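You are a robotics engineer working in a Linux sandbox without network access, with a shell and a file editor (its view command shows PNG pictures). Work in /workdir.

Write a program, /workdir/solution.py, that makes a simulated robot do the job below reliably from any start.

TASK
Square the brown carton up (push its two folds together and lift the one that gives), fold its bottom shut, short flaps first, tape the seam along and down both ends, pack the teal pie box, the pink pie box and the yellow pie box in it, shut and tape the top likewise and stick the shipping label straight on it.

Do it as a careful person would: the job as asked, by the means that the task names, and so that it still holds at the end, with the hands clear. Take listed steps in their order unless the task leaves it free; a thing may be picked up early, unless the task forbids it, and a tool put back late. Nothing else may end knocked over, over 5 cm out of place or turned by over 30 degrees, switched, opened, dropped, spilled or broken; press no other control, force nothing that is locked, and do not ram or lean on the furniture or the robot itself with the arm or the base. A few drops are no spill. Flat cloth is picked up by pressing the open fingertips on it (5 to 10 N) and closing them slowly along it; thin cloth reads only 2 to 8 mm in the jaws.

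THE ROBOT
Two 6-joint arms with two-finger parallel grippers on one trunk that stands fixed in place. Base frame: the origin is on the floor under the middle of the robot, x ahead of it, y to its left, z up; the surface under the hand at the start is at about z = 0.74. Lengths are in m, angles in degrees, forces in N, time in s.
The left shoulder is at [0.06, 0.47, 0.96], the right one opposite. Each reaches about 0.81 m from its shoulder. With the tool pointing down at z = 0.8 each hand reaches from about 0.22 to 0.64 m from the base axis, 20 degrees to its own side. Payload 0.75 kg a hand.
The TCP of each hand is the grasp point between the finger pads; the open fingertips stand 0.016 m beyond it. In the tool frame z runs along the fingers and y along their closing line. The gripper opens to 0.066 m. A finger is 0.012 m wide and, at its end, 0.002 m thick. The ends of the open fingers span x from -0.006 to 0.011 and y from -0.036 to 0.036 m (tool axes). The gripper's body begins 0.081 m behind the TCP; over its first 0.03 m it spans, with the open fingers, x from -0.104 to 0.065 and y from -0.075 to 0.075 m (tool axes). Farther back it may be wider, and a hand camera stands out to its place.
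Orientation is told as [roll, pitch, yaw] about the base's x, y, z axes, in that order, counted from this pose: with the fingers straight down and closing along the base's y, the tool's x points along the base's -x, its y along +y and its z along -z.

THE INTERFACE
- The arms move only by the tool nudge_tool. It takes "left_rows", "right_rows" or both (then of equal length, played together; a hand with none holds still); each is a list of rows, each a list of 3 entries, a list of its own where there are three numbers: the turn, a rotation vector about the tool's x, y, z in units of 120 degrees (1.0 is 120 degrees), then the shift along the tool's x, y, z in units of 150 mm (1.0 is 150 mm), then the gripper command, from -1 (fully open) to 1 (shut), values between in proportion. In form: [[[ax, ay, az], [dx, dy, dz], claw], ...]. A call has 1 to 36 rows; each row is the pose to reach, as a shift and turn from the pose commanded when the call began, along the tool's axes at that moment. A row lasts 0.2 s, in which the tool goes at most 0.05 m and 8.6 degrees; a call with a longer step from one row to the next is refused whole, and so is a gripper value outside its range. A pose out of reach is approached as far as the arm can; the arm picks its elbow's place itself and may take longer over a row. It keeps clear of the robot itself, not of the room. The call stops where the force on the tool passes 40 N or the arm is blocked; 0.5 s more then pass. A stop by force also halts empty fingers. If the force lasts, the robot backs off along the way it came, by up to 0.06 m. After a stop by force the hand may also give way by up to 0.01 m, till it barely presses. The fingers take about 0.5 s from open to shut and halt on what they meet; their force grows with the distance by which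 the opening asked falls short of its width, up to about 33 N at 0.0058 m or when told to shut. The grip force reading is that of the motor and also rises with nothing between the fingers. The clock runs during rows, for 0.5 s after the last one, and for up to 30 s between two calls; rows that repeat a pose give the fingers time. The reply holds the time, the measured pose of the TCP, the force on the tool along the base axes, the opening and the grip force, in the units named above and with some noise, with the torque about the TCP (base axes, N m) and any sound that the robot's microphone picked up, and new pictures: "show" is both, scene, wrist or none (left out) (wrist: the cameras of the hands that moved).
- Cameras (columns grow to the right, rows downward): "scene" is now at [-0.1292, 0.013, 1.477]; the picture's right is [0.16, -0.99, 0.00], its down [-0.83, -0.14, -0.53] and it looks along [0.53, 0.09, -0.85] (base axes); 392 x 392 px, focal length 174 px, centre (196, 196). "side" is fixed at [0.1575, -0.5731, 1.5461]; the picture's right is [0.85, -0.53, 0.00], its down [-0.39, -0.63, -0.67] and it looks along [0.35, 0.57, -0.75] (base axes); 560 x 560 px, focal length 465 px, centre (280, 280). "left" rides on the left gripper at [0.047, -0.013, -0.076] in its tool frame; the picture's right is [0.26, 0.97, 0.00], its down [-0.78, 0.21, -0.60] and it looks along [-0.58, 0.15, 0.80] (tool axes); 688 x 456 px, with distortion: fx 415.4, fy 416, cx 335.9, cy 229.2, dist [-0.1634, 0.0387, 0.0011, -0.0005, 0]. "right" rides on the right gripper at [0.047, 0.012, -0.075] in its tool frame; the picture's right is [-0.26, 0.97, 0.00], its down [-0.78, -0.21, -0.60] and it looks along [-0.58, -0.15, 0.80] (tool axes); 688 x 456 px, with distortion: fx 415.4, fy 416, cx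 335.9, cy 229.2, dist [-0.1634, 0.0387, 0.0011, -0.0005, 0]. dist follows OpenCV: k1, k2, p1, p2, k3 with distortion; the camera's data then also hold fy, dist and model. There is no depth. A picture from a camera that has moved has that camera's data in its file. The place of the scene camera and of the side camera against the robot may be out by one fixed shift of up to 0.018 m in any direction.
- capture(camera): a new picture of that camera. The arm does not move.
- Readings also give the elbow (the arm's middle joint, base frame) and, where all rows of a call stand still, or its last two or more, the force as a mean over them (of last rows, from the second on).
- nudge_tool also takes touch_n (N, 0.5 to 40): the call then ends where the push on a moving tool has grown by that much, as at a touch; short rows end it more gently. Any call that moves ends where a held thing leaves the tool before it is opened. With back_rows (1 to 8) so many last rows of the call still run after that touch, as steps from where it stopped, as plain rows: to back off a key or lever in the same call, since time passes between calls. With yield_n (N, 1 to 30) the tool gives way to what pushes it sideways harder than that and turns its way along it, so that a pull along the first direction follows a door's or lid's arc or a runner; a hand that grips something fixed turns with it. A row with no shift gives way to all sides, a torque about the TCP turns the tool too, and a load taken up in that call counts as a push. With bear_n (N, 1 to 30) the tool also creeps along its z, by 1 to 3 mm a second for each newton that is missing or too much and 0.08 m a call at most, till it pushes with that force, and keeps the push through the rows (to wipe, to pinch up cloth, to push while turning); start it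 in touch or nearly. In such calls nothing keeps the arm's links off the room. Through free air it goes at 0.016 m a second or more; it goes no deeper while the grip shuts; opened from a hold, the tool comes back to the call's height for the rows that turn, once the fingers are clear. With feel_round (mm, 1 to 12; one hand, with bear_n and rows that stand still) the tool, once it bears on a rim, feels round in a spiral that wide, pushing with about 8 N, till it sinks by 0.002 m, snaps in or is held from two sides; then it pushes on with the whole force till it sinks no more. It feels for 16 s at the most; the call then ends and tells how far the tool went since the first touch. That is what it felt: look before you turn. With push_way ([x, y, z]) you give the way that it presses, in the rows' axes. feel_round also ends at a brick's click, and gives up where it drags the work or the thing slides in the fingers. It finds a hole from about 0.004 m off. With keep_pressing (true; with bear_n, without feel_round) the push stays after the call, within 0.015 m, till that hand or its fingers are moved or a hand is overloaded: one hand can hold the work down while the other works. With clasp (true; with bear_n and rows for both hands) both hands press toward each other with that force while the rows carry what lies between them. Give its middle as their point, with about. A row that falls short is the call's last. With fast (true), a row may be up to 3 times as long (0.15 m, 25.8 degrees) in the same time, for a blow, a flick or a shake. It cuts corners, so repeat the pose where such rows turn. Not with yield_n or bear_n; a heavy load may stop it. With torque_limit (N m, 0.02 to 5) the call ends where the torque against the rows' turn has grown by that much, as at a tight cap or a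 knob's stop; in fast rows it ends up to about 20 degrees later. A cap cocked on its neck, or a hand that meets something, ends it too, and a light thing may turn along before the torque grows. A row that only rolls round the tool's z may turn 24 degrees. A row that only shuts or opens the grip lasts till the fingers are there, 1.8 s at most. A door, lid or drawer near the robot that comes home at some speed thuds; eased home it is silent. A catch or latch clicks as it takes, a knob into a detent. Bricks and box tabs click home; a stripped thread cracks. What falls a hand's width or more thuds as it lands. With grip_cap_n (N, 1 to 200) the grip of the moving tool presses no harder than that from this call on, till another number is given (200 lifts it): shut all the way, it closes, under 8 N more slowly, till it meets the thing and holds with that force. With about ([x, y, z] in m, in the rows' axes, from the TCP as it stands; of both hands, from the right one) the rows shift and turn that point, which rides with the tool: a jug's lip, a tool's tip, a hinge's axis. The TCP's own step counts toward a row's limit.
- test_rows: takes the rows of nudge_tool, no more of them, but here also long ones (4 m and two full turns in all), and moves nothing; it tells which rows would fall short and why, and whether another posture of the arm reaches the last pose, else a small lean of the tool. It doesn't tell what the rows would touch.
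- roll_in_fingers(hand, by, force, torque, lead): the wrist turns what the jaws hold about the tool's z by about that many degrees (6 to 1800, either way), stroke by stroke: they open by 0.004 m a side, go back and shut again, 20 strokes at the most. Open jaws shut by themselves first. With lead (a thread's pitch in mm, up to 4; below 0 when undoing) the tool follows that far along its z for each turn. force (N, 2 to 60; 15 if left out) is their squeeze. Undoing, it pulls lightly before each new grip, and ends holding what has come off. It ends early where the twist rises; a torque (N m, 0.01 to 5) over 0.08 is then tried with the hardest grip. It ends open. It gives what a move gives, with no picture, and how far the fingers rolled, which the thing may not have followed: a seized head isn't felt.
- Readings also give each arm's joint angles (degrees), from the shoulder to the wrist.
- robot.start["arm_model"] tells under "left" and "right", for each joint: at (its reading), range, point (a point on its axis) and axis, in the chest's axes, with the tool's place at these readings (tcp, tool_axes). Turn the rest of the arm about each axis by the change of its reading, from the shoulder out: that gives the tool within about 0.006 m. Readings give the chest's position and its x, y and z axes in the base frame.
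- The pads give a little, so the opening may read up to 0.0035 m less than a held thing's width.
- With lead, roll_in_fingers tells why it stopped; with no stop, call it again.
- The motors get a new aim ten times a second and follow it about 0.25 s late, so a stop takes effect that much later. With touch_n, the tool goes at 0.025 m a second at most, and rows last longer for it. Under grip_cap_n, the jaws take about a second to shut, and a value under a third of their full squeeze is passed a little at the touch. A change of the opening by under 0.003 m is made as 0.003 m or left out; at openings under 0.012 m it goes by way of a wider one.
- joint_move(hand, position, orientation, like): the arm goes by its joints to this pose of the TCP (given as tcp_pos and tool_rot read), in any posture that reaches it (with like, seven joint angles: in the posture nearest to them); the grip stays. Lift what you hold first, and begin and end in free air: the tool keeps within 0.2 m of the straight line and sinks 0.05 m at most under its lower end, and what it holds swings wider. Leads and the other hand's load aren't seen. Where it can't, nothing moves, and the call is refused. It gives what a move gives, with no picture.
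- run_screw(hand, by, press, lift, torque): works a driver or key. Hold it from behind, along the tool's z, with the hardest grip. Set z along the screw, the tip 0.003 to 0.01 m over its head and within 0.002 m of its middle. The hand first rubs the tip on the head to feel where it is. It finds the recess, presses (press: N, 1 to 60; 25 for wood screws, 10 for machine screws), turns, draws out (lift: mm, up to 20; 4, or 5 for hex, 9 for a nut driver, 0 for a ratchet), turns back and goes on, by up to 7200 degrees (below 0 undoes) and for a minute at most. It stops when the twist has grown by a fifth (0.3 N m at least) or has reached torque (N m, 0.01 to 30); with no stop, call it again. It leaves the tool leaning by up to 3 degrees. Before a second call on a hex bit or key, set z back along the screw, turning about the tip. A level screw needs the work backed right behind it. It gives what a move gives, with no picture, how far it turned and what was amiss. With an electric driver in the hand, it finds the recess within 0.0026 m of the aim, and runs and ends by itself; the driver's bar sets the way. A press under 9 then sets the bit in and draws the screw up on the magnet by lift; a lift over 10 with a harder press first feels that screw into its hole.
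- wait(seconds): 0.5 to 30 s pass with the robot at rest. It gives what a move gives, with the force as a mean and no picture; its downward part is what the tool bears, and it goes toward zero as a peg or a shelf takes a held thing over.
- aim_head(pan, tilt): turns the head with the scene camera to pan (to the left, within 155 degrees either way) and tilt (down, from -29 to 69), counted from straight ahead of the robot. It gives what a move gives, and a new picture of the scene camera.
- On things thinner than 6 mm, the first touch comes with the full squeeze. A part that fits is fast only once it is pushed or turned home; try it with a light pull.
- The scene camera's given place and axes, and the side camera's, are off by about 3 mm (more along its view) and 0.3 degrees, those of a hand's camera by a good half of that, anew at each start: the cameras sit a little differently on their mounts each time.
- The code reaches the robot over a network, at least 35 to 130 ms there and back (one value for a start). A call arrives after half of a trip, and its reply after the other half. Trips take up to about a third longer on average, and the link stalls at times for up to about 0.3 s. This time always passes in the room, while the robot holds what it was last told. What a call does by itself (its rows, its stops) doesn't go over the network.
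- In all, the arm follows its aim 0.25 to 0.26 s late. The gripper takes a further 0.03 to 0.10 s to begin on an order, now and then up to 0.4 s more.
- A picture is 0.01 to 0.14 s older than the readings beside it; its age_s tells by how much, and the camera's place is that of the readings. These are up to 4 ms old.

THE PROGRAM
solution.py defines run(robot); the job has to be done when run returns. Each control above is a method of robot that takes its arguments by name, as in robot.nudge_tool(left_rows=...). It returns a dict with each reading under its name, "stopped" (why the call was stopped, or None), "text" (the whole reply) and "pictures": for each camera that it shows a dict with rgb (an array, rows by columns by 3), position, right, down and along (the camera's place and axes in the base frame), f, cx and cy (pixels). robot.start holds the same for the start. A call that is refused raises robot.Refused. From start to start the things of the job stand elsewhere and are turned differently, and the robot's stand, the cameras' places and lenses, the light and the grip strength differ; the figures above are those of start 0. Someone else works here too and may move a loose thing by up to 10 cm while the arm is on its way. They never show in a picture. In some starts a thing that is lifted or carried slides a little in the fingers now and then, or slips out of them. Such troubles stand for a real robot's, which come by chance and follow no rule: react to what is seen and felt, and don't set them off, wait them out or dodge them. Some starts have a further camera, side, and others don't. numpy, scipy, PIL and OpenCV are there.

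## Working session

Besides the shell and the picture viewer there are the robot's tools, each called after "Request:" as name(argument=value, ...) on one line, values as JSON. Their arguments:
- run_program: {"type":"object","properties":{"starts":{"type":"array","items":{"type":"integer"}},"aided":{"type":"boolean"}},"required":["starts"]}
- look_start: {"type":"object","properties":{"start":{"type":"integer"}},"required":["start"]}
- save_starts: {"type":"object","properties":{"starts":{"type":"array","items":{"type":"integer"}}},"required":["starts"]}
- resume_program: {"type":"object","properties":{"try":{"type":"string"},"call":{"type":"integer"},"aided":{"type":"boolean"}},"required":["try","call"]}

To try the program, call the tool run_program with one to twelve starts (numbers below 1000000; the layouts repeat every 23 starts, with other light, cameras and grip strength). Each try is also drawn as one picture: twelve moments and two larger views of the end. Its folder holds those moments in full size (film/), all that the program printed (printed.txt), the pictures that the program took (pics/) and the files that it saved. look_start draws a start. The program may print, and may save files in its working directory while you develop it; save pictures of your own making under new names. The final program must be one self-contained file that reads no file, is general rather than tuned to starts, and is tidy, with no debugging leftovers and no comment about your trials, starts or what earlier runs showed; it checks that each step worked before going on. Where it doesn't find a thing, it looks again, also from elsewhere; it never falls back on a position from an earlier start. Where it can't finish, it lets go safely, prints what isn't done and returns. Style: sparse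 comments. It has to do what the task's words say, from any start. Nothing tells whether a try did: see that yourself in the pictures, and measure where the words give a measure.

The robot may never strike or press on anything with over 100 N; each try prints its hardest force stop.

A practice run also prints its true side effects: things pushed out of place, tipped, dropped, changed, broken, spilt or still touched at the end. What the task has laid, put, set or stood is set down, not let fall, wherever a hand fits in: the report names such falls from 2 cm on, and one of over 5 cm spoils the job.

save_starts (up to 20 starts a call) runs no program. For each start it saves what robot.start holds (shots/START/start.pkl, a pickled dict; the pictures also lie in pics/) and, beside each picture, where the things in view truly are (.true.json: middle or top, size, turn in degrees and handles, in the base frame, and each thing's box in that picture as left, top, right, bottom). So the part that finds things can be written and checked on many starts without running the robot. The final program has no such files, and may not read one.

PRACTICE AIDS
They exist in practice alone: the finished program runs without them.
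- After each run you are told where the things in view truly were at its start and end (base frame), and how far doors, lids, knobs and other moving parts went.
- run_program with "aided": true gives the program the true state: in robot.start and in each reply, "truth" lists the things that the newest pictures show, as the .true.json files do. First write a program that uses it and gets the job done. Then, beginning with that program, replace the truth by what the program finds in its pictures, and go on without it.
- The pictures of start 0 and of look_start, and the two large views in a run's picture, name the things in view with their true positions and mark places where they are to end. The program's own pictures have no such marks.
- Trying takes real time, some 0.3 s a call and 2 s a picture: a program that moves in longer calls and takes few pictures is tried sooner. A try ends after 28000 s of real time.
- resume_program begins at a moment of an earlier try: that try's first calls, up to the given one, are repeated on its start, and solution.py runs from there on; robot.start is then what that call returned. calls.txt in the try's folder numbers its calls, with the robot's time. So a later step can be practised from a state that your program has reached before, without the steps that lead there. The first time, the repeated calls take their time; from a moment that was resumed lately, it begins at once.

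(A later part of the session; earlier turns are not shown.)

```bash
cd /workdir; cat dev/base.py dev/kin.py dev/vis.py
```

```text
import numpy as np, cv2, json, time, pickle
from scipy.spatial.transform import Rotation as Rot
np.set_printoptions(precision=4, suppress=True, linewidth=200)
R0 = np.diag([-1.0, 1.0, -1.0])
def rpy(r, p, y):
    return Rot.from_euler('xyz', [r, p, y], degrees=True).as_matrix() @ R0
def to_rpy(R):
    return Rot.from_matrix(R @ R0).as_euler('xyz', degrees=True)
def rv(R):
    return Rot.from_matrix(R).as_rotvec()
def ex(v):
    return Rot.from_rotvec(v).as_matrix()
def unit(v):
    v = np.asarray(v, float); return v / np.linalg.norm(v)
def axes(z, y):
    z = unit(z); y = np.asarray(y, float); y = unit(y - z * (y @ z))
    return np.column_stack([np.cross(y, z), y, z])
H = ('left', 'right')
def cam_pose(h, at, dirn, dist, up):
    c = np.array([0.047, -0.013 if h == 'left' else 0.012, -0.076]); sg = 1 if h == 'left' else -1
    al = unit([-0.58, 0.15 * sg, 0.80]); ri = unit([0.26 * sg, 0.97, 0]); ri = unit(ri - al * (ri @ al)); dn = np.cross(al, ri)
    a = unit(dirn); d = -np.array(up, float); d = unit(d - a * (d @ a)); r = np.cross(d, a)
    R = np.column_stack([r, d, a]) @ np.column_stack([ri, dn, al]).T
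    return np.array(at) - a * dist - R @ c, R
def rz(t): c, s = np.cos(t), np.sin(t); return np.array([[c, -s, 0], [s, c, 0], [0, 0, 1]])
def ry(t): c, s = np.cos(t), np.sin(t); return np.array([[c, 0, s], [0, 1, 0], [-s, 0, c]])
def rx(t): c, s = np.cos(t), np.sin(t); return np.array([[1, 0, 0], [0, c, -s], [0, s, c]])
def q6(q): return np.radians(np.array(q)[[0, 1, 3, 4, 5, 6]])
def wrap(a): return (a + np.pi) % (2 * np.pi) - np.pi
class Arm:
    def __init__(s, m, chest=(0, 0, 0.96)):
        s.rng = q6(m['range']); s.sg = np.sign(m['axis'][0][2]); s.sh = np.array(m['point'][1]) + chest
        s.up = np.array([0.05955, 0, 0.3]); s.fore = 0.3; s.hand = 0.1998
    def fk(s, q, full=False):
        A = rz(s.sg * q[0]) @ ry(q[1]); el = s.sh + A @ s.up
        B = A @ ry(q[2]); w = el + B[:, 2] * s.fore
        R = B @ rz(s.sg * q[3]) @ ry(q[4]) @ rz(s.sg * q[5])
        p = w + R[:, 2] * s.hand
        return (p, R, el, w) if full else (p, R)
    def joints(s, q):
        _, R, el, w = s.fk(q, True); A = rz(s.sg * q[0]); C = A @ ry(q[1] + q[2]) @ rz(s.sg * q[3])
        return np.array([s.sg * A[:, 2], A[:, 1], A[:, 1], s.sg * C[:, 2], C[:, 1], s.sg * R[:, 2]]), np.array([s.sh, s.sh, el, w, w, w])
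    def ik(s, p, R, near):
        """Returns the joints and the margin to the nearest limit (rad; below 0 when out of reach)."""
        d = p - R[:, 2] * s.hand - s.sh; r = np.hypot(d[0], d[1]); L = np.hypot(r, d[2])
        a = np.linalg.norm(s.up); bend = np.arctan2(s.up[0], s.up[2])
        c = (L * L - a * a - s.fore ** 2) / (2 * a * s.fore); e = np.arccos(np.clip(c, -1, 1))
        az = np.arctan2(d[1], d[0])
        q2 = np.arctan2(r, d[2]) - np.arctan2(s.fore * np.sin(e), a + s.fore * np.cos(e)) - bend; q3 = e + bend
        W = (rz(az) @ ry(q2 + q3)).T @ R
        q5 = np.arccos(np.clip(W[2, 2], -1, 1)); best = None
        for f in (1, -1):
            q4 = np.arctan2(f * W[1, 2], f * W[0, 2]); V = (rz(q4) @ ry(f * q5)).T @ W
            q = np.array([s.sg * az, q2, q3, s.sg * q4, f * q5, s.sg * np.arctan2(V[1, 0], V[0, 0])])
            q[[3, 5]] = near[[3, 5]] + wrap(q[[3, 5]] - near[[3, 5]])
            k = np.abs(q - near)[3:].sum()
            if best is None or k < best[0]: best = (k, q)
        q = best[1]
        return q, min((q - s.rng[:, 0]).min(), (s.rng[:, 1] - q).min(), e if c < 1 else (1 - c) * 5)
class Cam:
    """Pinhole camera with OpenCV distortion; R's columns are right, down, along."""
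    def __init__(s, pic):
        s.p = np.array(pic['position'], float)
        u, _, vt = np.linalg.svd(np.column_stack([pic['right'], pic['down'], pic['along']])); s.R = u @ vt
        s.f = np.array([pic['f'], pic.get('fy', pic['f'])]); s.c = np.array([pic['cx'], pic['cy']]) - 0.5
        s.d = np.array(pic['dist'], float) if pic.get('dist') is not None else np.zeros(5)
        s.rgb = pic['rgb']
    def pix(s, X):
        z = np.maximum(X[..., 2:], 1e-3); x = X[..., :2] / z
        r2 = np.minimum((x ** 2).sum(-1, keepdims=True), 2.0); k1, k2, p1, p2, k3 = s.d
        a, b = x[..., :1], x[..., 1:]
        t = np.concatenate([2 * p1 * a * b + p2 * (r2 + 2 * a * a), p1 * (r2 + 2 * b * b) + 2 * p2 * a * b], -1)
        return (x * (1 + r2 * (k1 + r2 * (k2 + r2 * k3))) + t) * s.f + s.c
    def proj(s, P):
        return s.pix((np.asarray(P, float) - s.p) @ s.R)
    def ray(s, uv):
        uv = np.asarray(uv, float); x = (uv - s.c) / s.f
        for _ in range(12):
            x = x + (uv - s.pix(np.concatenate([x, np.ones_like(x[..., :1])], -1))) / s.f
        return np.concatenate([x, np.ones_like(x[..., :1])], -1) @ s.R.T
    def on(s, uv, z):
        r = s.ray(uv); return s.p + r * ((z - s.p[2]) / r[..., 2:])
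def bil(img, uv):
    m = uv.astype(np.float32); sh = m.shape[:-1]; m = m.reshape(-1, m.shape[-2], 2)
    o = cv2.remap(img, m[..., 0], m[..., 1], cv2.INTER_LINEAR, borderMode=cv2.BORDER_REPLICATE)
    return o.reshape(sh + img.shape[2:])
```

```bash
cd /workdir; cat dev/bot3.py
```

```text
DRY = globals().get('DRY', False)
LOG = open('log.txt', 'w')
def log(*a):
    print(*a, file=LOG, flush=True)
DQ = {'left': [-0.39, -0.03, -0.22, -0.22, 1.79, 1.26], 'right': [0.57, 0.32, -0.4, -1.32, 0.01, -2.37]}
CM = {'left': [-2.7, 1.4, 0.3], 'right': [-1.8, -0.2, 0]}
STIFF = np.array([50, 143, 166, 30, 37, 20.0])
DEAD = np.radians([0.16, 0.33, 0.27, 0.13, 0.14, 0.12])
Z = np.array([0, 0, 1.0])
O3 = np.zeros(3)
def op(w): return float(np.clip(1 - 2 * w / 0.066, -1, 1))
class Hand:
    at = O3
    def __init__(s, name, start):
        s.name = name; s.arm = Arm(start['arm_model'][name])
        s.dq = np.radians(DQ[name]); s.mount = np.array(CM[name]) / 1000
        s.note(start); s.q = s.qm + s.dq; s.cmd = s.raw
        s.way = np.zeros(6); s.bias = np.zeros(6); s.w = 0.066; s.F = O3; s.load = 0.0; s.load_at = O3
    def note(s, r):
        n = s.name; s.raw = np.array(r[n + '_tcp_pos']), rpy(*r[n + '_tool_rot'])
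        s.qm = s.arm.ik(*s.raw, q6(r[n + '_joint angles']))[0] if abs(r[n + '_joint angles'][5]) > 15 else q6(r[n + '_joint angles'])
        s.p, s.R = s.arm.fk(s.qm + s.dq); s.width = r[n + '_width']; s.force = np.array(r[n + '_wrist_force']); s.grip = r[n + '_grasp_force']
    @property
    def aim(s): return s.arm.fk(s.q)
    def give(s, q, F):
        p, R, el, w = s.arm.fk(q, True); ax, at = s.arm.joints(q)
        def tq(pt, f, n): return np.where(np.arange(6) < n, (np.cross(pt - at, f) * ax).sum(1), 0)
        g = 0.42 * 9.81 * Z
        t = tq(s.arm.sh + 0.88 * (el - s.arm.sh), 0.79 * g, 2) + tq(el + 0.62 * (w - el), 0.74 * g, 3) + tq(w + 0.45 * (p - w), 0.54 * g, 6)
        return (t + tq(p + R @ s.at, F, 6) + tq(p + R @ s.load_at, s.load * Z, 6)) / STIFF
    def excess(s):
        """The force beyond the planned one that explains how far the joints trail."""
        A = np.column_stack([s.give(s.q, e) - s.give(s.q, O3) for e in np.eye(3)]); W = 1 / DEAD
        return np.linalg.lstsq(A * W[:, None], (s.q - s.qm - s.dq) * W, rcond=None)[0]
    def order(s, q):
        g = s.give(q, s.F); return q - s.dq + g + 0.95 * (DEAD + 0.42 * abs(g)) * s.way + s.bias
class Bot:
    n = 0
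    def __init__(s, robot, state=None):
        s.r = robot; s.last = robot.start
        if state: s.__dict__.update(state)
        else: s.h = {h: Hand(h, robot.start) for h in H}
        globals()['BOT'] = s
        s.L, s.R = s.h['left'], s.h['right']; s.note(robot.start); s.n -= 1
    def note(s, r):
        s.last = r; s.n += 1
        for h in s.h.values(): h.note(r)
        return r
    def jmove(s, name, p, R, then=(), near=None):
        h = s.h[name]; q = solve(h, p, R, then) if near is None else h.arm.ik(np.array(p), R, np.r_[0, 0, 0, near])[0]; h.way = np.sign(q - h.q); h.bias = np.zeros(6); h.F = O3
        qc = h.order(q); cp, cR = h.arm.fk(qc)
        s.note(s.r.joint_move(hand=name, position=cp.tolist(), orientation=to_rpy(cR).tolist(), like=np.insert(np.degrees(qc), 2, 0).tolist()))
        h.q = q; h.cmd = (cp, cR)
        if s.last.get('stopped'): log('JSTOP', s.last['stopped'])
    def play(s, paths, **kw):
        """paths: for each hand a list of (position, rotation, opening, force) or (joints, opening, force)."""
        n = max(len(p) for p in paths.values()); Q = {}; QQ = {a: [] for a in paths}
        for name, path in paths.items():
            h = s.h[name]; Q[name] = [np.r_[h.arm.ik(*h.cmd, h.q)[0], h.w]]
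            for it in path + path[-1:] * (n - len(path)):
                if len(it) == 4:
                    q, m = h.arm.ik(it[0], it[1], h.q)
                    if m < -0.3 and not DRY: raise RuntimeError(('UNREACH', name, it[0], m))
                    if m < 0 and not DRY: log('UNREACH', name, it[0].round(3), to_rpy(it[1]).round(), round(m, 3), np.degrees(q).round())
                else: q = it[0]
                h.way = np.clip(h.way + (q - h.q) / 0.002, -1, 1); h.q, h.w, h.F = q, it[-2], np.array(it[-1], float)
                QQ[name].append((q, h.w)); Q[name].append(np.r_[h.order(q), h.w])
        rows = []
        if DRY: s.r.check(s, QQ, n)
        for i in range(n):
            k = 1
            while True:
                P = {a: [(*s.h[a].arm.fk(v[:6]), Q[a][i + 1][6]) for v in np.linspace(Q[a][i], Q[a][i + 1], k + 1)] for a in Q}
                if all(np.linalg.norm(u[0] - v[0]) < 0.048 and np.linalg.norm(rv(u[1].T @ v[1])) < 0.145 for p in P.values() for u, v in zip(p, p[1:])) and all(abs(Q[a][i + 1] - Q[a][i]).max() < 0.25 * k for a in Q): break
                k += 1
            if k > 3: log('JUMP', i, k, [np.degrees(Q[a][i + 1][:6]).round() for a in Q])
            rows += [{a: P[a][j] for a in Q} for j in range(1, k + 1)]
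        for i in range(0, len(rows), 36):
            part = rows[i:i + 36]; args = {}
            for a in Q:
                cp, cR = s.h[a].cmd
                args[a + '_rows'] = [[(np.degrees(rv(cR.T @ r[a][1])) / 120).tolist(), (cR.T @ (r[a][0] - cp) / 0.15).tolist(), op(r[a][2])] for r in part]
                s.h[a].cmd = part[-1][a][:2]
            r = s.note(s.r.nudge_tool(**args, **kw))
            extra = [l for l in r['text'].split('\n') if l and not l.startswith(('left', 'right', 'chest', 'head', 't:', 'pictures', 'stop'))]
            if extra and not extra[0].startswith('heard: rip'): log('TEXT', extra)
            if r['stopped']:
                log('STOP', r['stopped'])
                for a in Q:
                    h = s.h[a]; h.q = h.qm + h.dq; h.cmd = h.arm.fk(h.qm + h.give(h.q, O3)); h.way = h.way * 0; h.bias = h.bias * 0
                return False
        return True
    def go(s, step=0.035, turn=7, hold=0, kw={}, **t):
        """Straight lines; each target is a dict with any of p, R, w, F."""
        n = 1; T = {}
        for a, v in t.items():
            h = s.h[a]; cp, cR = h.aim
            p = np.array(v.get('p', cp), float) + v.get('by', O3); R = v.get('R', cR)
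            T[a] = (cp, cR, p, rv(cR.T @ R), v.get('w', h.w), h.F, np.array(v.get('F', h.F), float))
            n = max(n, int(np.ceil(np.linalg.norm(p - cp) / step)), int(np.ceil(np.degrees(np.linalg.norm(T[a][3])) / turn)), int(np.ceil(np.linalg.norm(T[a][6] - h.F) / 2)))
        ks = list(np.arange(1, n + 1) / n) + [1] * hold
        return s.play({a: [(cp + (p - cp) * k, cR @ ex(w * k), c, f0 + (f1 - f0) * k) for k in ks] for a, (cp, cR, p, w, c, f0, f1) in T.items()}, **kw)
    def jgo(s, **t):
        Q = {a: solve(s.h[a], v['p'], v['R'], v.get('then', ())) for a, v in t.items()}
        n = max(int(np.ceil(abs(Q[a] - s.h[a].q).max() / 0.1)) for a in t) + 1
        return s.play({a: [(q, v.get('w', s.h[a].w), O3) for q in np.linspace(s.h[a].q, Q[a], n + 1)[1:]] for a, v in t.items()})
    def settle(s, *names, tol=0.0015, tries=3):
        for _ in range(tries):
            todo = [a for a in names if np.linalg.norm(s.h[a].p - s.h[a].aim[0]) > tol]
            if not todo: break
            for a in todo:
                h = s.h[a]; e = h.q - h.dq - h.qm; big = abs(e) > 0.0015
                h.bias = h.bias + e * big * (h.way * np.sign(e) > 0.9); h.way = np.where(big, np.sign(e), h.way)
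            s.play({a: [(s.h[a].q, s.h[a].w, s.h[a].F)] * 2 for a in todo})
    def wait(s, t): s.note(s.r.wait(seconds=t))
    def cap(s, cam, tag=None):
        r = s.last = s.r.capture(camera=cam); s.n += 1; c = Cam(r['pictures'][cam])
        if cam in H:
            h = s.h[cam]; D = h.R @ h.raw[1].T; c.p = h.p + D @ (c.p - h.raw[0]) + h.R @ h.mount; c.R = D @ c.R
        if tag:
            pickle.dump((c.__dict__, r.get('truth'), {a: (h.p, h.R) for a, h in s.h.items()}), open('%s.pkl' % tag, 'wb'))
        return c
    def show(s, tag, hs=H, q=False):
        for a in hs:
            h = s.h[a]; cp, cR = h.aim
            log(tag, 'c%d' % s.n, a[0], 'p', h.p.round(3), 'dp', ((h.p - cp) * 1000).round(1), 'dq', np.degrees(h.qm + h.dq - h.q).round(1), 'F', h.force.round(), 'w', h.width, *(('q', np.degrees(h.qm).round().astype(int)) if q else ()))
    def truth(s, *keys):
        for t in s.last.get('truth', []):
            if any(k in t['name'] for k in keys):
                log('  T', t['name'].replace('brown carton', 'C'), *[t[k] for k in ('centre', 'top', 'now') if k in t], *['%s %s' % (k, t[k]) for k in ('yaw', 'tilt') if k in t])
def solve(h, p, R, then=()):
    """The posture with most room to the limits that is near the present one."""
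    best = None
    for n4 in (-1.5, 0, 1.5):
        for n5 in (-1, 1):
            for n6 in (-2, 0, 2):
                q, m = h.arm.ik(np.array(p, float), R, np.array([0, 0, 0, n4, n5, n6]))
                u = q; room = lambda u: min((u - h.arm.rng[:, 0])[3:].min(), (h.arm.rng[:, 1] - u)[3:].min()); r = room(q)
                for d in then: u = h.arm.ik(d['p'], d['R'], u)[0]; r = min(r, room(u))
                k = np.abs(q - h.q).sum() + 30 * max(0, 0.4 - r) + 2 * max(0, abs(q[3]) - 1.6)
                if best is None or k < best[0]: best = (k, q, m)
    if best[2] < 0: log('UNREACH', h.name, p, to_rpy(R).round(), best[2])
    return best[1]
def keep(b, name):
    log('KEEP', name, 'call', b.n)
    pickle.dump({'n': b.n, 'h': {a: {k: v for k, v in h.__dict__.items() if k != 'arm'} for a, h in b.h.items()}}, open(name + '.state', 'wb'))
def restore(robot, run, name):
    import glob
    st = pickle.load(open(glob.glob('/workdir/runs/%03d_*/%s.state' % (run, name))[0], 'rb')); am = pickle.load(open('/workdir/shots/22/start.pkl', 'rb'))['arm_model']
    for a, d in st['h'].items():
        h = st['h'][a] = Hand.__new__(Hand); h.__dict__.update(d); h.arm = Arm(am[a])
    if DRY:
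        for a, h in st['h'].items():
            qc = h.order(h.q); robot.joint_move(a, h.cmd[0].tolist(), to_rpy(h.cmd[1]).tolist(), np.insert(np.degrees(qc), 2, 0).tolist())
        robot.start = robot.d
    return Bot(robot, st)
def ang(b, tag=''):
    T = {t['name'].replace('brown carton', '').strip(): t for t in b.last.get('truth', [])}
    s = ' '.join('%s=%.0f' % (''.join(w[0] for w in k.split()), t['now']) for k, t in sorted(T.items()) if 'now' in t and abs(t['now']) > 2.5)
    c = T.get('')
    log('   ', tag, s, *((c['centre'], c['yaw'], c['tilt']) if c else ()))
    return T
def tip(p, R, y=0.0, x=0.0, **k):
    return dict(p=np.array(p, float) - R @ [x, y, 0.017], R=R, **k)
def hd(a): return np.array([np.cos(np.radians(a)), np.sin(np.radians(a)), 0])
def lean(t,az,wide=False,sg=1):
    t=np.radians(t); d=hd(az); return axes(d*np.sin(t)-Z*np.cos(t),sg*(np.cross(Z,d) if wide else d*np.cos(t)+Z*np.sin(t)))
def row(d,F=O3): return (d['p'],d['R'],d['w'],d.get('F',F))
```

```bash
cd /workdir; cat dev/st.py; cat dev/e35.py
```

```text
def things(b,cams=('side',)):
    T={}
    for c in cams:
        b.cap(c); T.update({t['name'].replace('brown carton', '').strip(): t for t in b.last.get('truth', [])})
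    return T
def straddle(W,A,th,w=None):
    t=np.radians(th); w=w or float(np.interp(th,[30,90],[0.036,0.06]))
    D=(w/2-0.0035/np.cos(t/2))/np.tan(t/2)
    R=A@lean(90-th/2,90,sg=1)
    return dict(p=W(0,0.21+0.15*np.cos(t),0.0035+0.15*np.sin(t))+R[:,2]*(D-0.017),R=R,w=w)
def frame(c,yaw):
    e,n=hd(yaw),hd(yaw+90); o=np.r_[c[:2],0.74]-0.105*e
    return (lambda x,s,h: o+n*x+e*s+Z*h), rz(np.radians(yaw+90))
def tp(b,tag,a='left'):
    h=b.h[a]; log(tag,'tip',((h.p+h.R[:,2]*0.017)*1000).round(1),'F',h.force.round())
def crack(b,c,yaw,top=105):
    W,A=frame(c,yaw); RL=A@lean(48,-3,sg=-1); RR=A@lean(45,90,sg=1); w=0.06; X=-0.065; S=0.125
    b.jmove('left',tip(W(-0.125,S,0.10),RL)['p'],RL); b.jmove('right',tip(W(X,0.375,0.08),RR,-w/2)['p'],RR)
    b.go(left=tip(W(-0.133,S,0.025),RL,w=0), right=tip(W(X,0.375,0.025),RR,-w/2,w=w))
    b.go(left=tip(W(-0.133,S,0.007),RL), right=tip(W(X,0.375,0.002),RR,-w/2),step=0.006,hold=1); tp(b,'a'); b.settle('left',tol=0.001); tp(b,'a')
    for x in (-0.129,-0.125,-0.121):
        b.go(left=tip(W(x,S,0.007),RL),step=0.002,hold=1); tp(b,'b'); b.settle('left',tries=1)
    b.go(left=tip(W(-0.12,S,0.004),RL,F=A@[1,0,-8]),step=0.002,hold=1); tp(b,'press')
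    b.go(right=tip(W(X,0.352,0.002),RR,-w/2),step=0.004)
    def P(a):
        r=np.interp(a,[0,30],[0.142,0.132]); a=np.radians(a)
        return tip(W(X,0.21+r*np.cos(a)+0.0035*np.sin(a),0.0035+r*np.sin(a)-0.0035*np.cos(a)),RR,-w/2,w=w)
    b.play({'right':[row(P(t)) for t in np.r_[np.linspace(1,top,21),np.linspace(top-5,38,10)]]}); tp(b,'held')
    b.go(right=dict(by=A@[0,-0.05,0.0]),left=dict(F=O3,by=A@[-0.005,0,0.008])); b.go(left=dict(by=A@[-0.01,0.03,0.08]))
def square(b,c,yaw,th,shift,top=152):
    W,A=frame(c,yaw); RL=A@lean(25,-90,True,1); t=np.radians(th); s0=0.014/np.tan(t)-0.005
    b.go(right=dict(by=A@[0.065,-shift,0.07]),left=dict(by=[0,0.05,0.08]))
    b.jgo(left=tip(W(0,-0.015,0.09),RL,w=0.06)); b.go(left=tip(W(0,-0.012,0.014),RL,x=-0.004),step=0.02)
    RL=A@lean(50,-90,True,1)
    b.go(left=tip(W(0,s0+shift,0.016),RL,x=-0.004),step=0.012); b.show('shift',['left'],q=True)
    T=things(b); ang(b); c,yaw=T['']['centre'],T['']['yaw']; W,A=frame(c,yaw)
    s=straddle(W,A,th); b.go(right=dict(s,p=s['p']-s['R'][:,2]*0.05,w=0.06)); b.go(right=s,step=0.01)
    ts=np.linspace(th,92,12); rr=[straddle(W,A,t) for t in ts]
    b.play({'right':[row(d,1.5*d['R'][:,2]) for d in rr],'left':[row(tip(W(0,0.014/np.tan(np.radians(t))-0.004,0.016),RL,x=-0.004,w=0.06)) for t in ts]}); b.show('92'); b.cap('side'); ang(b)
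    b.go(right=dict(F=[0,0,-4])); b.go(left=dict(by=A@[0,0.04,0.03])); b.go(left=dict(by=A@[-0.1,0.12,0.12])); ang(b)
    b.play({'right':[row(straddle(W,A,t),Z*-np.interp(t,[92,130],[4,1.5])) for t in np.linspace(92,top,13)]}); b.show('top',['right']); b.cap('side'); ang(b)
    b.play({'right':[row(straddle(W,A,t),Z*-np.interp(t,[92,130],[0,1])) for t in np.linspace(top,88,13)]}); ang(b)
    b.go(right=dict(by=A@[0,-0.04,0.04],F=O3)); b.cap('side'); ang(b)
def pose(b,cams=('side','scene'),dry=None):
    if DRY: return dry
    T=things(b,cams); g=lambda k: np.array(T[k]['centre'])
    # model positions in the carton frame, with shear
    th=np.radians(np.mean([T[k]['now'] for k in('left wall','right wall') if k in T] or [180-T['back wall']['now']])); e=np.array([-np.cos(th),np.sin(th),0])
    M={'':-0.0765*e,'back wall':0.0765*e,'left wall':np.array([0.1067,0,0]),'right wall':np.array([-0.1067,0,0])}
    A,B=[],[]
    for k,m in M.items():
        if k in T: A.append(m); B.append(g(k))
        for end,sg in (('top',1),('bottom',-1)):
            f=(k.split()[0] if k else 'front')+' %s flap'%end
            if f in T:
                an=np.radians(T[f]['now']); n=unit(m*[0,1,0]) if k in('','back wall') else np.sign(m[0])*np.array([np.sin(th),np.cos(th),0])
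                h=0.0505 if k in('','back wall') else 0.0465
                A.append(m+Z*sg*(h+0.038*np.cos(an))-n*0.038*np.sin(an)); B.append(g(f))
    A,B=np.array(A),np.array(B); r,res=Rot.align_vectors(B-B.mean(0),A-A.mean(0)); R=r.as_matrix(); c=B.mean(0)-R@A.mean(0)
    log('   pose',c,'a',R[:,0].round(2),'c',R[:,2].round(2),'th',np.degrees(th).round(),'res',round(res,4),' '.join('%s=%.0f'%(''.join(w[0] for w in k.split()),t['now']) for k,t in sorted(T.items()) if 'flap' in k and abs(t['now'])>2.5))
    return c,R,np.degrees(th)
def clasp_tool(c,R,sg,al,gap=0,F=0,up=1,off=O3):
    N=sg*R[:,0]; al=np.radians(al); z=-(N*np.cos(al)+R[:,1]*np.sin(al)); x=-up*R[:,1]; x=unit(x-z*(x@z))
    T=np.column_stack([x,np.cross(z,x),z]); reach=max(-(T@[u,0,0.017])@N for u in(-0.004,0.006))
    return dict(p=c+R@off+N*(0.1085+gap+reach)+(T[:,2]*0.017-N*(N@T[:,2])*0.017)*-1,R=T,w=0.064,F=-N*F)
def carry(b,keys,F=3.5,up=1,off=O3):
    P={'left':[],'right':[]}
    for (c0,R0_,a0),(c1,R1,a1) in zip(keys,keys[1:]):
        w=rv(R1@R0_.T); n=int(max(np.linalg.norm(c1-c0)/0.015,np.degrees(np.linalg.norm(w))/4,np.abs(np.subtract(a1,a0)).max()/5))+1
        for k in np.arange(1,n+1)/n:
            for i,(h,sg) in enumerate((('left',1),('right',-1))):
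                P[h].append(row(d:=clasp_tool(c0+(c1-c0)*k,ex(w*k)@R0_,sg,a0[i]+(a1[i]-a0[i])*k,0,F,up,off)))
    return b.play(P)
def both(c,R,al,**k): return dict(left=clasp_tool(c,R,1,al[0],**k),right=clasp_tool(c,R,-1,al[1],**k))
def standing(psi,inv): return np.column_stack([hd(psi),hd(psi-90 if inv else psi+90),-Z if inv else Z])
def pinch_tool(hinge,R,beta=0,deep=0.025,sg=1,w=0):
    """R: carton axes; the flap on the +b wall's bottom edge, bent outward by beta."""
    z=ex(R[:,0]*np.radians(beta))@R[:,2]; T=axes(z,sg*np.cross(z,R[:,0]))
    return dict(p=hinge-z*(0.076-deep),R=T,w=w)
def path(keys,f,step=0.02,turn=5):
    out=[]
    for k0,k1 in zip(keys,keys[1:]):
        k0,k1=np.array(k0,float),np.array(k1,float); a,c=f(*k0),f(*k1)
        n=int(max(np.linalg.norm(a['p']-c['p'])/step,np.degrees(np.linalg.norm(rv(a['R'].T@c['R'])))/turn))+1
        out+=[f(*(k0+(k1-k0)*k)) for k in np.arange(1,n+1)/n]
    return out
def tumble(b,c,R,th,c2,psi,sg,lam=16):
    hinge=c+R@[-0.075*np.cos(np.radians(th)),0.0767,-0.0505]+R[:,0]*0.075*np.cos(np.radians(th)); y0=np.degrees(np.arctan2(R[1,0],R[0,0])); R2=standing(psi,True); h2=c2+R2@[0,0.0767,-0.0505]
    def f(x,y,z,yaw,phi):
        d=pinch_tool(np.array([x,y,z]),ex(hd(yaw)*np.radians(phi))@np.column_stack([hd(yaw),Z,hd(yaw-90)]),sg=sg,deep=0.02)
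        z=d['R'][:,2]; d['R']=axes(z+hd(yaw)*np.tan(np.radians(lam)),d['R'][:,1]); return d
    up=lambda t: 0.757+0.156*np.cos(np.radians(t))+0.177*np.sin(np.radians(t))
    K=[(*hinge,y0,0),(*hinge+Z*0.02,y0,0)]+[(*(hinge+(h2-hinge)*(t/90)**2)[:2],up(t),y0+(psi-y0)*t/90,t) for t in range(15,91,15)]
    K2=[K[-1],(*h2[:2],0.927,psi,92),(*h2[:2],0.917,psi,90)]
    P,P2=path(K,f),path(K2,f); d=f(*K[0]); z=d['R'][:,2]
    b.jmove('right',d['p']-z*0.07+Z*0.08,d['R'],then=P+P2); b.go(right=dict(p=d['p']-z*0.06,w=0.04)); b.go(right=dict(p=d['p']),step=0.015); b.go(right=dict(w=0),hold=3); b.show('pinch',['right'],q=True); pose(b,('side',))
    b.R.load=0.8; b.play({'right':[row(d) for d in P]}); b.show('hang',['right'],q=True); pose(b,('side',))
    b.play({'right':[row(d) for d in P2]}); b.R.load=0; b.show('down',['right'],q=True)
def sflap(o,psi,sg,th,r,L,side=0,gap=0,F=0,flip=1,off=0):
    """Closed tips on the outside of the short flap at the sg end."""
    a=sg*hd(psi); t=np.radians(th); d=-a*np.sin(t)+Z*np.cos(t); n=a*np.cos(t)+Z*np.sin(t)
    R=lean(L,psi+(180 if sg>0 else 0),False,flip); hx=unit(R[:,0]*[1,1,0]); R=ex(np.cross(Z,hx)*np.radians(side))@R
    return tip(o+a*0.105-Z*0.004+d*r+n*(0.0034+0.002+gap)+hx*off,R,w=0,F=-n*F)
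def lflap(o,psi,sg,th,r,L,gap=0,F=0,w=0.04,s=0,az=0):
    a=sg*hd(psi-90); t=np.radians(th); d=-a*np.sin(t)+Z*np.cos(t); n=a*np.cos(t)+Z*np.sin(t)
    R=lean(L,psi-90+az+(180 if sg>0 else 0),True,1)
    return tip(o+hd(psi)*s+a*0.075+d*r+n*(0.0034+0.003+gap),R,w=w,F=-n*F)
def top_of(b,dry,inv):
    c,R,th=pose(b,dry=dry); assert abs(R[2,2])>0.99; psi=np.degrees(np.arctan2(R[1,0],R[0,0]))%180
    return c+Z*0.0505,psi,th
def hold_tool(o,psi,sg,s,lam,flip,w=0,deep=0.02,up=0):
    """Pinch on the long flap at the sg side (+1: hd(psi-90)); lam leans the tool toward +a."""
    R=axes(-Z-hd(psi)*np.tan(np.radians(lam)),flip*hd(psi-90))
    return dict(p=o+hd(psi)*s+sg*hd(psi-90)*0.0767+Z*(0.076-deep+up),R=R,w=w)
def world(o,psi,*ang): globals()['WORLD']=(o,psi,ang) if o is not None else None
def twist(o,psi,sg,th,lam=55,flip=1,w=0,back=0,F=0,s=0.085,r=0.055):
    """Pinch on the left end of the long flap at the sg side (+1: far), folded by th."""
    a=hd(psi); n=sg*hd(psi-90); t=np.radians(th); l=np.radians(lam); d=Z*np.cos(t)-n*np.sin(t); m=n*np.cos(t)+Z*np.sin(t)
    R=axes(-d*np.cos(l)-a*np.sin(l),flip*sg*m)
    return dict(p=o+n*0.075+a*s+d*r+m*0.0017-R[:,2]*back,R=R,w=w,F=-Z*F)
def lay(o,psi,h,ln=46.5,roll=20,s=0.055,off=0.015,F=0):
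    R=ex(-hd(psi)*np.radians(roll))@lean(ln,psi,False,1)
    return tip(o+hd(psi)*s+hd(psi-90)*off+Z*h,R,x=0.006,w=0,F=-Z*F)
def press(o,psi,sg,th,r,s,lam=35,w=0,F=0,gap=0,flip=1,side=0):
    """Tips on the outside of the long flap at the sg side; the tool leans toward +a, the jaws open across the seam."""
    a=hd(psi); n=sg*hd(psi-90); t=np.radians(th); d=Z*np.cos(t)-n*np.sin(t); m=n*np.cos(t)+Z*np.sin(t)
    R=ex(a*np.radians(side))@lean(lam,psi+180,True,flip)
    return tip(o+n*0.075+a*s+d*r+m*(0.0034+0.003+gap),R,w=w,F=-Z*F)
def gunR(psi, phi):
    M = hd(psi); f = np.radians(phi)
    u = -Z * np.cos(f) - M * np.sin(f); v = -Z * np.sin(f) + M * np.cos(f)
    return np.column_stack([u, -v, np.cross(Z, M)])
def gun_grip(o,yaw,L,roll,u=-0.19,back=0,w=0.045):
    G=rz(np.radians(yaw)); R=G@rx(np.radians(roll))@rpy(0,-L,0)@rz(np.pi)
    return dict(p=np.array(o)+G@[u,0.033,-0.002]-R[:,2]*back,R=R,w=w)
def rpress(o,psi,th,off,s,w=0,F=0,lam=25):
    """Tips from above at the height of the edge of a long flap folded by th."""
    return tip(o+hd(psi)*s+hd(psi-90)*off+Z*(0.0034+0.002+(0.075-abs(off)-w/2)/np.tan(np.radians(th))),lean(lam,psi,True,RF),w=w,F=-Z*F)
RF=1
def gun_truth(b,cams=('right',)):
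    if DRY: return np.array([0.6415,-0.52,0.773]),0
    t=things(b,cams)['red tape gun']; log('gun',t['centre'],t['yaw'],t['tilt'],t['handles'])
    return np.array(t['centre'])+rz(np.radians(t['yaw']))@[0.1425,-0.05,0],t['yaw']
def sweep(o,psi,th,s=0.05,w=0.034,lam=45,F=0,gap=0,up=0):
    """The near finger's tip on the outside of the near long flap; the far finger ends on the far flap."""
    n=hd(psi+90); t=np.radians(th); d=Z*np.cos(t)-n*np.sin(t); m=n*np.cos(t)+Z*np.sin(t); R=lean(lam,psi+180,True,-1)
    return tip(o+n*(0.075-w/2)+hd(psi)*s+d*(0.075-w/2)+m*(0.0034+gap)+Z*(0.004+up),R,w=w,F=-m*F)
def gun_in_hand(b,cams=('side',)):
    h=b.R
    if DRY: return rpy(0,-60,0)@rz(np.pi),np.array([-0.19,0.033,-0.002])
    t=things(b,cams)['red tape gun']; c,k=np.array(t['centre']),np.array(t['handles'][0]); w=-h.R[:,1]; u=unit(c-k-w*((c-k)@w)); G=np.column_stack([u,w,np.cross(u,w)]); o=c+G@[0.1425,-0.05,0]
    GR,GP=G.T@h.R,G.T@(h.p-o); log('inhand','roller',o.round(4),'GP',GP.round(4),'pitch',np.degrees(np.arcsin(GR[0,2])).round(1),'wchk',round((c-k)@w,4),t['yaw'],t['tilt'])
    return GR,GP
def gun_seen(b):
    if DRY: return np.array([0.6415,-0.52,0.773]),0
    c=b.cap('right','gun'); log([t['name'] for t in b.last.get('truth',[])]); f=c.rgb.astype(float); m=((f[...,0]>1.9*f[...,1])&(f[...,1]<1.25*f[...,2])&(f[...,0]>45)).astype(np.uint8)
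    m=cv2.morphologyEx(m,cv2.MORPH_CLOSE,np.ones((5,5),np.uint8)); C=sorted(cv2.findContours(m,cv2.RETR_EXTERNAL,cv2.CHAIN_APPROX_NONE)[0],key=cv2.contourArea)[::-1][:2]
    hub=cv2.minAreaRect((c.on(C[0][:,0],0.799)[:,:2]*1000).astype(np.float32)); han=cv2.minAreaRect((c.on(C[1][:,0],0.780)[:,:2]*1000).astype(np.float32)); log('hub',np.round(hub[:2],1),'handle',np.round(han[:2],1),round(han[2],1))
    p,k=np.array(hub[0])/1000,np.array(han[0])/1000; yaw=np.degrees(np.arctan2(*(p-k)[::-1]))-12.2; o=np.r_[k,0.773]+rz(np.radians(yaw))@[0.2295,-0.033,0]; log('gun',o,yaw)
    return o,yaw
GR,GP=rpy(0,-62.1,0)@rz(np.pi),np.array([-0.2087,0.0337,0.0107])
def roller(b,o,psi,tag):
    h=b.R; G=h.R@GR.T; d=h.p-G@GP-o; log(tag,'c%d'%b.n,'s,off,h',(np.array([d@hd(psi),d@hd(psi-90),d[2]])*1000).round(1),'phi',np.degrees(np.arctan2(-G[:,0]@hd(psi),-G[2,0])).round(1),'F',np.round([h.force@hd(psi),h.force@hd(psi-90),h.force[2]]),'L',b.L.force.round())
def rolled(o,psi,s,h,f,Fs=0,Fd=0):
    G=gunR(psi,f); return dict(p=o+hd(psi)*s+Z*h+G@GP,R=G@GR,w=0,F=hd(psi)*Fs-Z*Fd)
def inhand(b,tag):
    if DRY: return GR,GP
    h=b.R; T=things(b)
    if 'red tape gun' not in T: T=things(b,('scene',))
    if 'red tape gun' not in T: log(tag,'no gun'); return GR,GP
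    t=T['red tape gun']; c,k=np.array(t['centre']),np.array(t['handles'][0]); w=-h.R[:,1]; u=unit(c-k-w*((c-k)@w)); G=np.column_stack([u,w,np.cross(u,w)]); o=c+G@[0.1425,-0.05,0]
    A,B=G.T@h.R,G.T@(h.p-o); log(tag,'c%d'%b.n,'GP',(B*1000).round(1),'pitch',np.degrees(np.arctan2(A[0,2],-A[2,2])).round(1),'wchk',round((c-k)@w*1000,1),'tilt',t['tilt'],'w',h.width)
    return A,B
def steady(o,psi,s=0.02,off=0.058,lam=55,up=0,F=0,flip=1,w=0.05):
    return tip(o+hd(psi)*s+hd(psi-90)*off+Z*(0.007+up),lean(lam,psi+90,True,flip),w=w,F=-Z*F)
def track(t):
    """Roller centre (s, h), normal and tangent at arc length t from the middle of the seam."""
    sg=1 if t>=0 else -1; e=abs(t)-0.1084; a=np.clip(e/0.012,0,np.pi/2); n=np.array([sg*np.sin(a),np.cos(a)])
    return np.array([sg*min(abs(t),0.1084),0.0034-max(0,e-0.006*np.pi)])+0.012*n,n,np.array([n[1],-n[0]])
TS=np.arange(-0.22,0.22,0.001); TP=np.array([track(t)[0] for t in TS])
def where(b,o,psi):
    h=b.R; d=h.p-h.R@GR.T@GP-o; v=np.array([d@hd(psi),d[2]]); t=TS[np.argmin(np.linalg.norm(TP-v,axis=1))]
    return t,(v-track(t)[0])@track(t)[1],d@hd(psi-90)
def roll(b,o,psi,t0,t1,phi,Fn,Ft=4,step=0.025,each=None):
    h=b.R; h.at=GR.T@-GP; V=lambda v: hd(psi)*v[0]+Z*v[1]; Fl=0; t=t0
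    def K(t,Ft,Fl):
        c,n,g=track(t); d=rolled(o,psi,*c,phi(t)); d['F']=-V(n)*Fn(t)+V(g)*Ft+hd(psi-90)*Fl; return row(d)
    for _ in range(30):
        tn=min(t+(step if abs(abs(t+0.005)-0.115)>0.03 else step/2),t1)
        b.play({'right':[K(x,Ft,Fl) for x in np.linspace(t,tn,5)[1:]]}); t=tn
        m,gap,off=where(b,o,psi); e=h.excess(); c,n,g=track(t)
        log('roll c%d t %.0f m %.0f gap %.1f off %.1f Ft %.1f Fl %.1f ex n,t,l'%(b.n,t*1e3,m*1e3,gap*1e3,off*1e3,Ft,Fl),np.round([-e@V(n),e@V(g),e@hd(psi-90)],1),heard(b),h.width)
        Ft=np.clip(Ft+0.7*e@V(g),0,12); Fl=np.clip(Fl+0.5*e@hd(psi-90),-3,3)
        if each: each(t)
        if t>=t1 and (m>t1-0.006 or DRY): break
    return Ft
def heard(b): return ''.join(l[7:] for l in b.last['text'].split('\n') if l.startswith('heard'))
GR,GP=rpy(0,-33.9,0)@rz(np.pi),np.array([-0.193,0.0345,-0.0035])
def run(robot):
    global GR,GP
    b = restore(robot,40,'G'); o,psi=np.array([0.3845,-0.1277,0.9168]),147.7; K=lambda *a: rolled(o,psi,*a); GR,GP=inhand(b,'0'); b.R.load_at=GR.T@([-0.13,0.045,0]-GP); b.R.at=GR.T@-GP; P=-15
    def see(t): roller(b,o,psi,t); inhand(b,t); log('grip',b.R.grip,heard(b)); b.cap('scene')
    b.go(right=K(-0.15,-0.03,P)); b.go(right=K(-0.135,-0.06,P)); b.settle('right'); b.go(right=K(-0.1204,-0.06,P),step=0.005)
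    for F in (2,4):
        b.go(right=K(-0.1204,-0.06,P,F,0),hold=2); log(heard(b)); see('wall%d'%F)
    Ft=roll(b,o,psi,-0.19,-0.135,lambda t:P,lambda t:4,1,step=0.015); see('up'); keep(b,'U')
    b.go(right=K(-0.1204,0.025,P,1,-Ft),step=0.006); log(heard(b)); see('over')
    b.go(right=K(-0.095,0.02,P,Ft,0),step=0.006); log(heard(b)); see('in')
    Ft=roll(b,o,psi,-0.095,-0.05,lambda t:P,lambda t:2,Ft); see('top'); roll(b,o,psi,-0.05,0,lambda t:np.interp(t,[-0.05,0],[P,10]),lambda t:3,Ft); see('top2'); keep(b,'T')
```

```bash
cd /workdir
./crop.sh side 1 280 250 430 400 1 700; ./lg.sh 047 170 | tail -50; cat x.sh crop.sh pic.sh lg.sh; cat dev/dry.py
```

```text
/workdir/runs/047_start22
0 c188 GP [-192.9 34.5 -3.7] pitch 33.9 wchk 16.2 tilt 64 w 0.0217

wall2 c195 s,off,h [-119.7 2.1 -60.7] phi -14.4 F [-10 7 -5] L [-0 -3 32]
wall2 c196 GP [-192.4 33.6 -3.7] pitch 33.5 wchk 17.4 tilt 91 w 0.0217
grip 33.0 

wall4 c198 s,off,h [-111.8 5.7 -60.5] phi -14.4 F [-13 7 -4] L [-0 -2 32]
wall4 c199 GP [-191.9 31.2 -3.4] pitch 33.6 wchk 22.6 tilt 91 w 0.022
grip 32.8 
roll c201 t -175 m -175 gap -12.4 off -2.7 Ft 1.0 Fl 0.0 ex n,t,l [-0.8 5 -1.8] rip 0.0223
roll c202 t -160 m -148 gap -15.1 off -0.6 Ft 4.5 Fl -0.9 ex n,t,l [-2 1.3 1.4] 0.0226
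roll c203 t -145 m -106 gap -13.3 off 4.0 Ft 5.4 Fl -0.2 ex n,t,l [-1.3 0.3 -0.2] rip 0.0226
roll c204 t -137 m -74 gap 6.4 off 11.7 Ft 5.6 Fl -0.3 ex n,t,l [-5.8 -3 1.7] rip 0.0217
roll c205 t -135 m -73 gap 5.8 off 12.1 Ft 3.5 Fl 0.6 ex n,t,l [-5.5 -1.1 -0 ] 0.0217
up c205 s,off,h [-73.2 12.1 21.2] phi -18.3 F [1 -0 -7] L [0 -3 31]
up c206 GP [-194.2 33 -3.5] pitch 32.5 wchk 18.7 tilt 90 w 0.0217
grip 32.6 
KEEP U call 207

over c208 s,off,h [-107 4.6 39.4] phi -15.4 F [-1 1 -8] L [1 -2 30]
over c209 GP [-194.1 33.5 -3.6] pitch 32.0 wchk 17.9 tilt 90 w 0.0217
grip 33.0 

in c211 s,off,h [-66.1 10 25.2] phi -17.3 F [-10 9 -2] L [0 -3 31]
in c212 GP [-194 33.9 -3.9] pitch 32.4 wchk 17.5 tilt 90 w 0.0217
grip 33.2 
roll c214 t -82 m -55 gap -0.6 off 5.3 Ft 2.7 Fl 0.0 ex n,t,l [-1.9 -2.8 -2.2] 0.0217
roll c215 t -58 m -52 gap -1.0 off -2.0 Ft 0.8 Fl -1.1 ex n,t,l [0.8 -0.5 0.8] rip 0.0217
roll c216 t -50 m -49 gap -1.0 off -3.1 Ft 0.4 Fl -0.7 ex n,t,l [1.7 0 1.3] rip 0.0217
top c216 s,off,h [-48.8 -3.1 14.4] phi -15.7 F [-8 8 1] L [0 -3 30]
top c217 GP [-194.7 33.5 -3.8] pitch 32.3 wchk 17.3 tilt 89 w 0.0217
grip 33.2 
roll c219 t -25 m -24 gap -1.8 off -1.1 Ft 0.4 Fl 0.0 ex n,t,l [0.6 0.1 -0.5] rip 0.0217
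roll c220 t 0 m 0 gap -2.0 off 0.4 Ft 0.5 Fl -0.2 ex n,t,l [-2.6 0.6 -3.4] rip 0.0217
top2 c220 s,off,h [0.1 0.4 13.4] phi 10.2 F [-2 7 2] L [1 -4 30]
top2 c221 GP [-193.6 33 -3.9] pitch 32.5 wchk 16.7 tilt 89 w 0.0217
grip 32.8 
KEEP T call 222
#!/bin/sh
cd /workdir; ./mk.sh dev/base.py dev/kin.py dev/vis.py dev/bot3.py "$@"; python3 dev/dry.py 2>&1 | tail -40
#!/bin/sh
# crop.sh cam n x0 y0 x1 y1 cols width : last n pictures of that camera, cropped
d=$(ls -d /workdir/runs/${RUN:-}* | tail -1)
python3 - "$@" $(ls $d/pics/*_$1.png | sort -V | tail -$2) <<'P'
import sys,cv2,numpy as np
a=sys.argv; x0,y0,x1,y1,cols,w=map(int,a[3:9]); I=[]
for f in a[9:]:
    i=cv2.resize(cv2.imread(f)[y0:y1,x0:x1],(w,w*(y1-y0)//(x1-x0)),interpolation=cv2.INTER_CUBIC); cv2.putText(i,f.split('/')[-1][:-4],(3,12),0,0.45,(0,255,255)); I.append(i)
I+=[I[0]*0]*(-len(I)%cols); cv2.imwrite('/tmp/m.png',np.vstack([np.hstack(I[k:k+cols]) for k in range(0,len(I),cols)]))
P
#!/bin/sh
# pic.sh cols width [pattern] : montage of the latest run's own pictures
d=$(ls -d /workdir/runs/${RUN:-}* | tail -1)
python3 /workdir/dev/mont.py /tmp/m.png $1 $2 $(ls $d/pics/*.png | grep -v '/000_' | grep -E "${3:-.}" | sort)
#!/bin/sh
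# lg.sh [RUN] : compact log (latest run by default)
d=$(ls -d /workdir/runs/${1:-}* | tail -1); echo $d
sed 's/  */ /g; s/\[ /[/g; s/\. / /g; s/\.]/]/g' $d/log.txt | awk '!/^UNREACH/ || n++<2' | cut -c1-${2:-200}
# dry run of solution.py with an ideal robot
import pickle,sys,os,copy,numpy as np,warnings,traceback
warnings.simplefilter('ignore')
os.makedirs('/tmp/dry',exist_ok=True); src=open('/workdir/solution.py').read(); st=pickle.load(open('/workdir/shots/%s/start.pkl'%(sys.argv[1] if len(sys.argv)>1 else 22),'rb')); os.chdir('/tmp/dry')
G={'DRY':True}; exec(compile(src,'solution.py','exec'),G); K={'np':np}; exec(''.join(open('/workdir/dev/%s.py'%f).read() for f in('base','kin','geo')),K)
HH=('left','right')
class Fake:
    class Refused(Exception): pass
    def __init__(s):
        st['truth']=eval(open('/workdir/dev/drytruth.txt').read()); s.start=st; s.d=dict(st); s.d['text']=''; s.arm={h:K['Arm'](st['arm_model'][h]) for h in HH}; s.n=0
    def check(s,b,QQ,n):
        worst={}
        def bad(key,v,lim):
            if v<lim: worst[key]=min(worst.get(key,9),round(float(v),3))
        for h in HH:
            arm=s.arm[h]
            for q,w in QQ.get(h,[]):
                bad(h[0]+'lim',min((q-arm.rng[:,0]).min(),(arm.rng[:,1]-q).min()),0.1); bad(h[0]+'straight',q[2]-0.196,0.3); bad(h[0]+'sing',abs(q[4]),0.12)
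                for e,v in K['gaps'](arm,h,q,w).items(): bad(h[0]+e,v,-0.003 if e=='table' else 0.003)
        W=G.get('WORLD')
        for h in QQ if W else ():
            for i,(q,w) in enumerate(QQ[h]):
                p,R=s.arm[h].fk(q); pl=K['plates'](W[0],W[1],[np.linspace(*t,n)[i] if isinstance(t,tuple) else t for t in W[2]])
                for pn,P in K['parts'](h,w).items():
                    if pn=='tip': continue
                    for e,(o,A,lo,hi) in pl.items(): bad(h[0]+':'+pn+'/'+e,K['box_gap']((p+P@R.T-o)@A,lo,hi).min(),0.006)
        for i in range(n): bad('arms',K['apart'](*[K['limb'](s.arm[h],h,*(QQ[h][i] if h in QQ else (b.h[h].q,b.h[h].w))) for h in HH]),0.02)
        if worst:
            ln=[f for f in traceback.extract_stack() if f.filename=='solution.py' and f.name not in('play','go','jgo','settle')][-2:]
            print(ln[-1].name,'c%d'%b.n,src.split('\n')[ln[-1].lineno-1].strip()[:30],'|',' '.join('%s %.0f'%(k,v*1000) for k,v in worst.items()))
    def nudge_tool(s,**k):
        d=s.d=dict(s.d)
        for h in HH:
            if h+'_rows' not in k: continue
            p0=np.array(d[h+'_tcp_pos']); R0=K['rpy'](*d[h+'_tool_rot']); q=K['q6'](d[h+'_joint angles'])
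            for i,(a,t,c) in enumerate(k[h+'_rows']):
                p=p0+R0@np.array(t)*.15; R=R0@K['ex'](np.radians(np.array(a)*120)); q,m=s.arm[h].ik(p,R,q)
            b=G['BOT'].h[h]; q=b.q-b.dq; p,R=s.arm[h].fk(q)
            d[h+'_tcp_pos']=p.tolist(); d[h+'_tool_rot']=K['to_rpy'](R).tolist(); d[h+'_joint angles']=np.degrees(np.insert(q,2,0)).tolist()
        return d
    def joint_move(s,hand,position,orientation,like):
        d=s.d=dict(s.d); d[hand+'_tcp_pos']=position; d[hand+'_tool_rot']=orientation; d[hand+'_joint angles']=like; return d
    def capture(s,camera): return s.d
    def wait(s,seconds): return s.d
    def aim_head(s,pan,tilt): return s.d
G['DRYSHOW']=1; G['run'](Fake())
os.system('grep -E "UNREACH|JUMP" log.txt | head -4')
```

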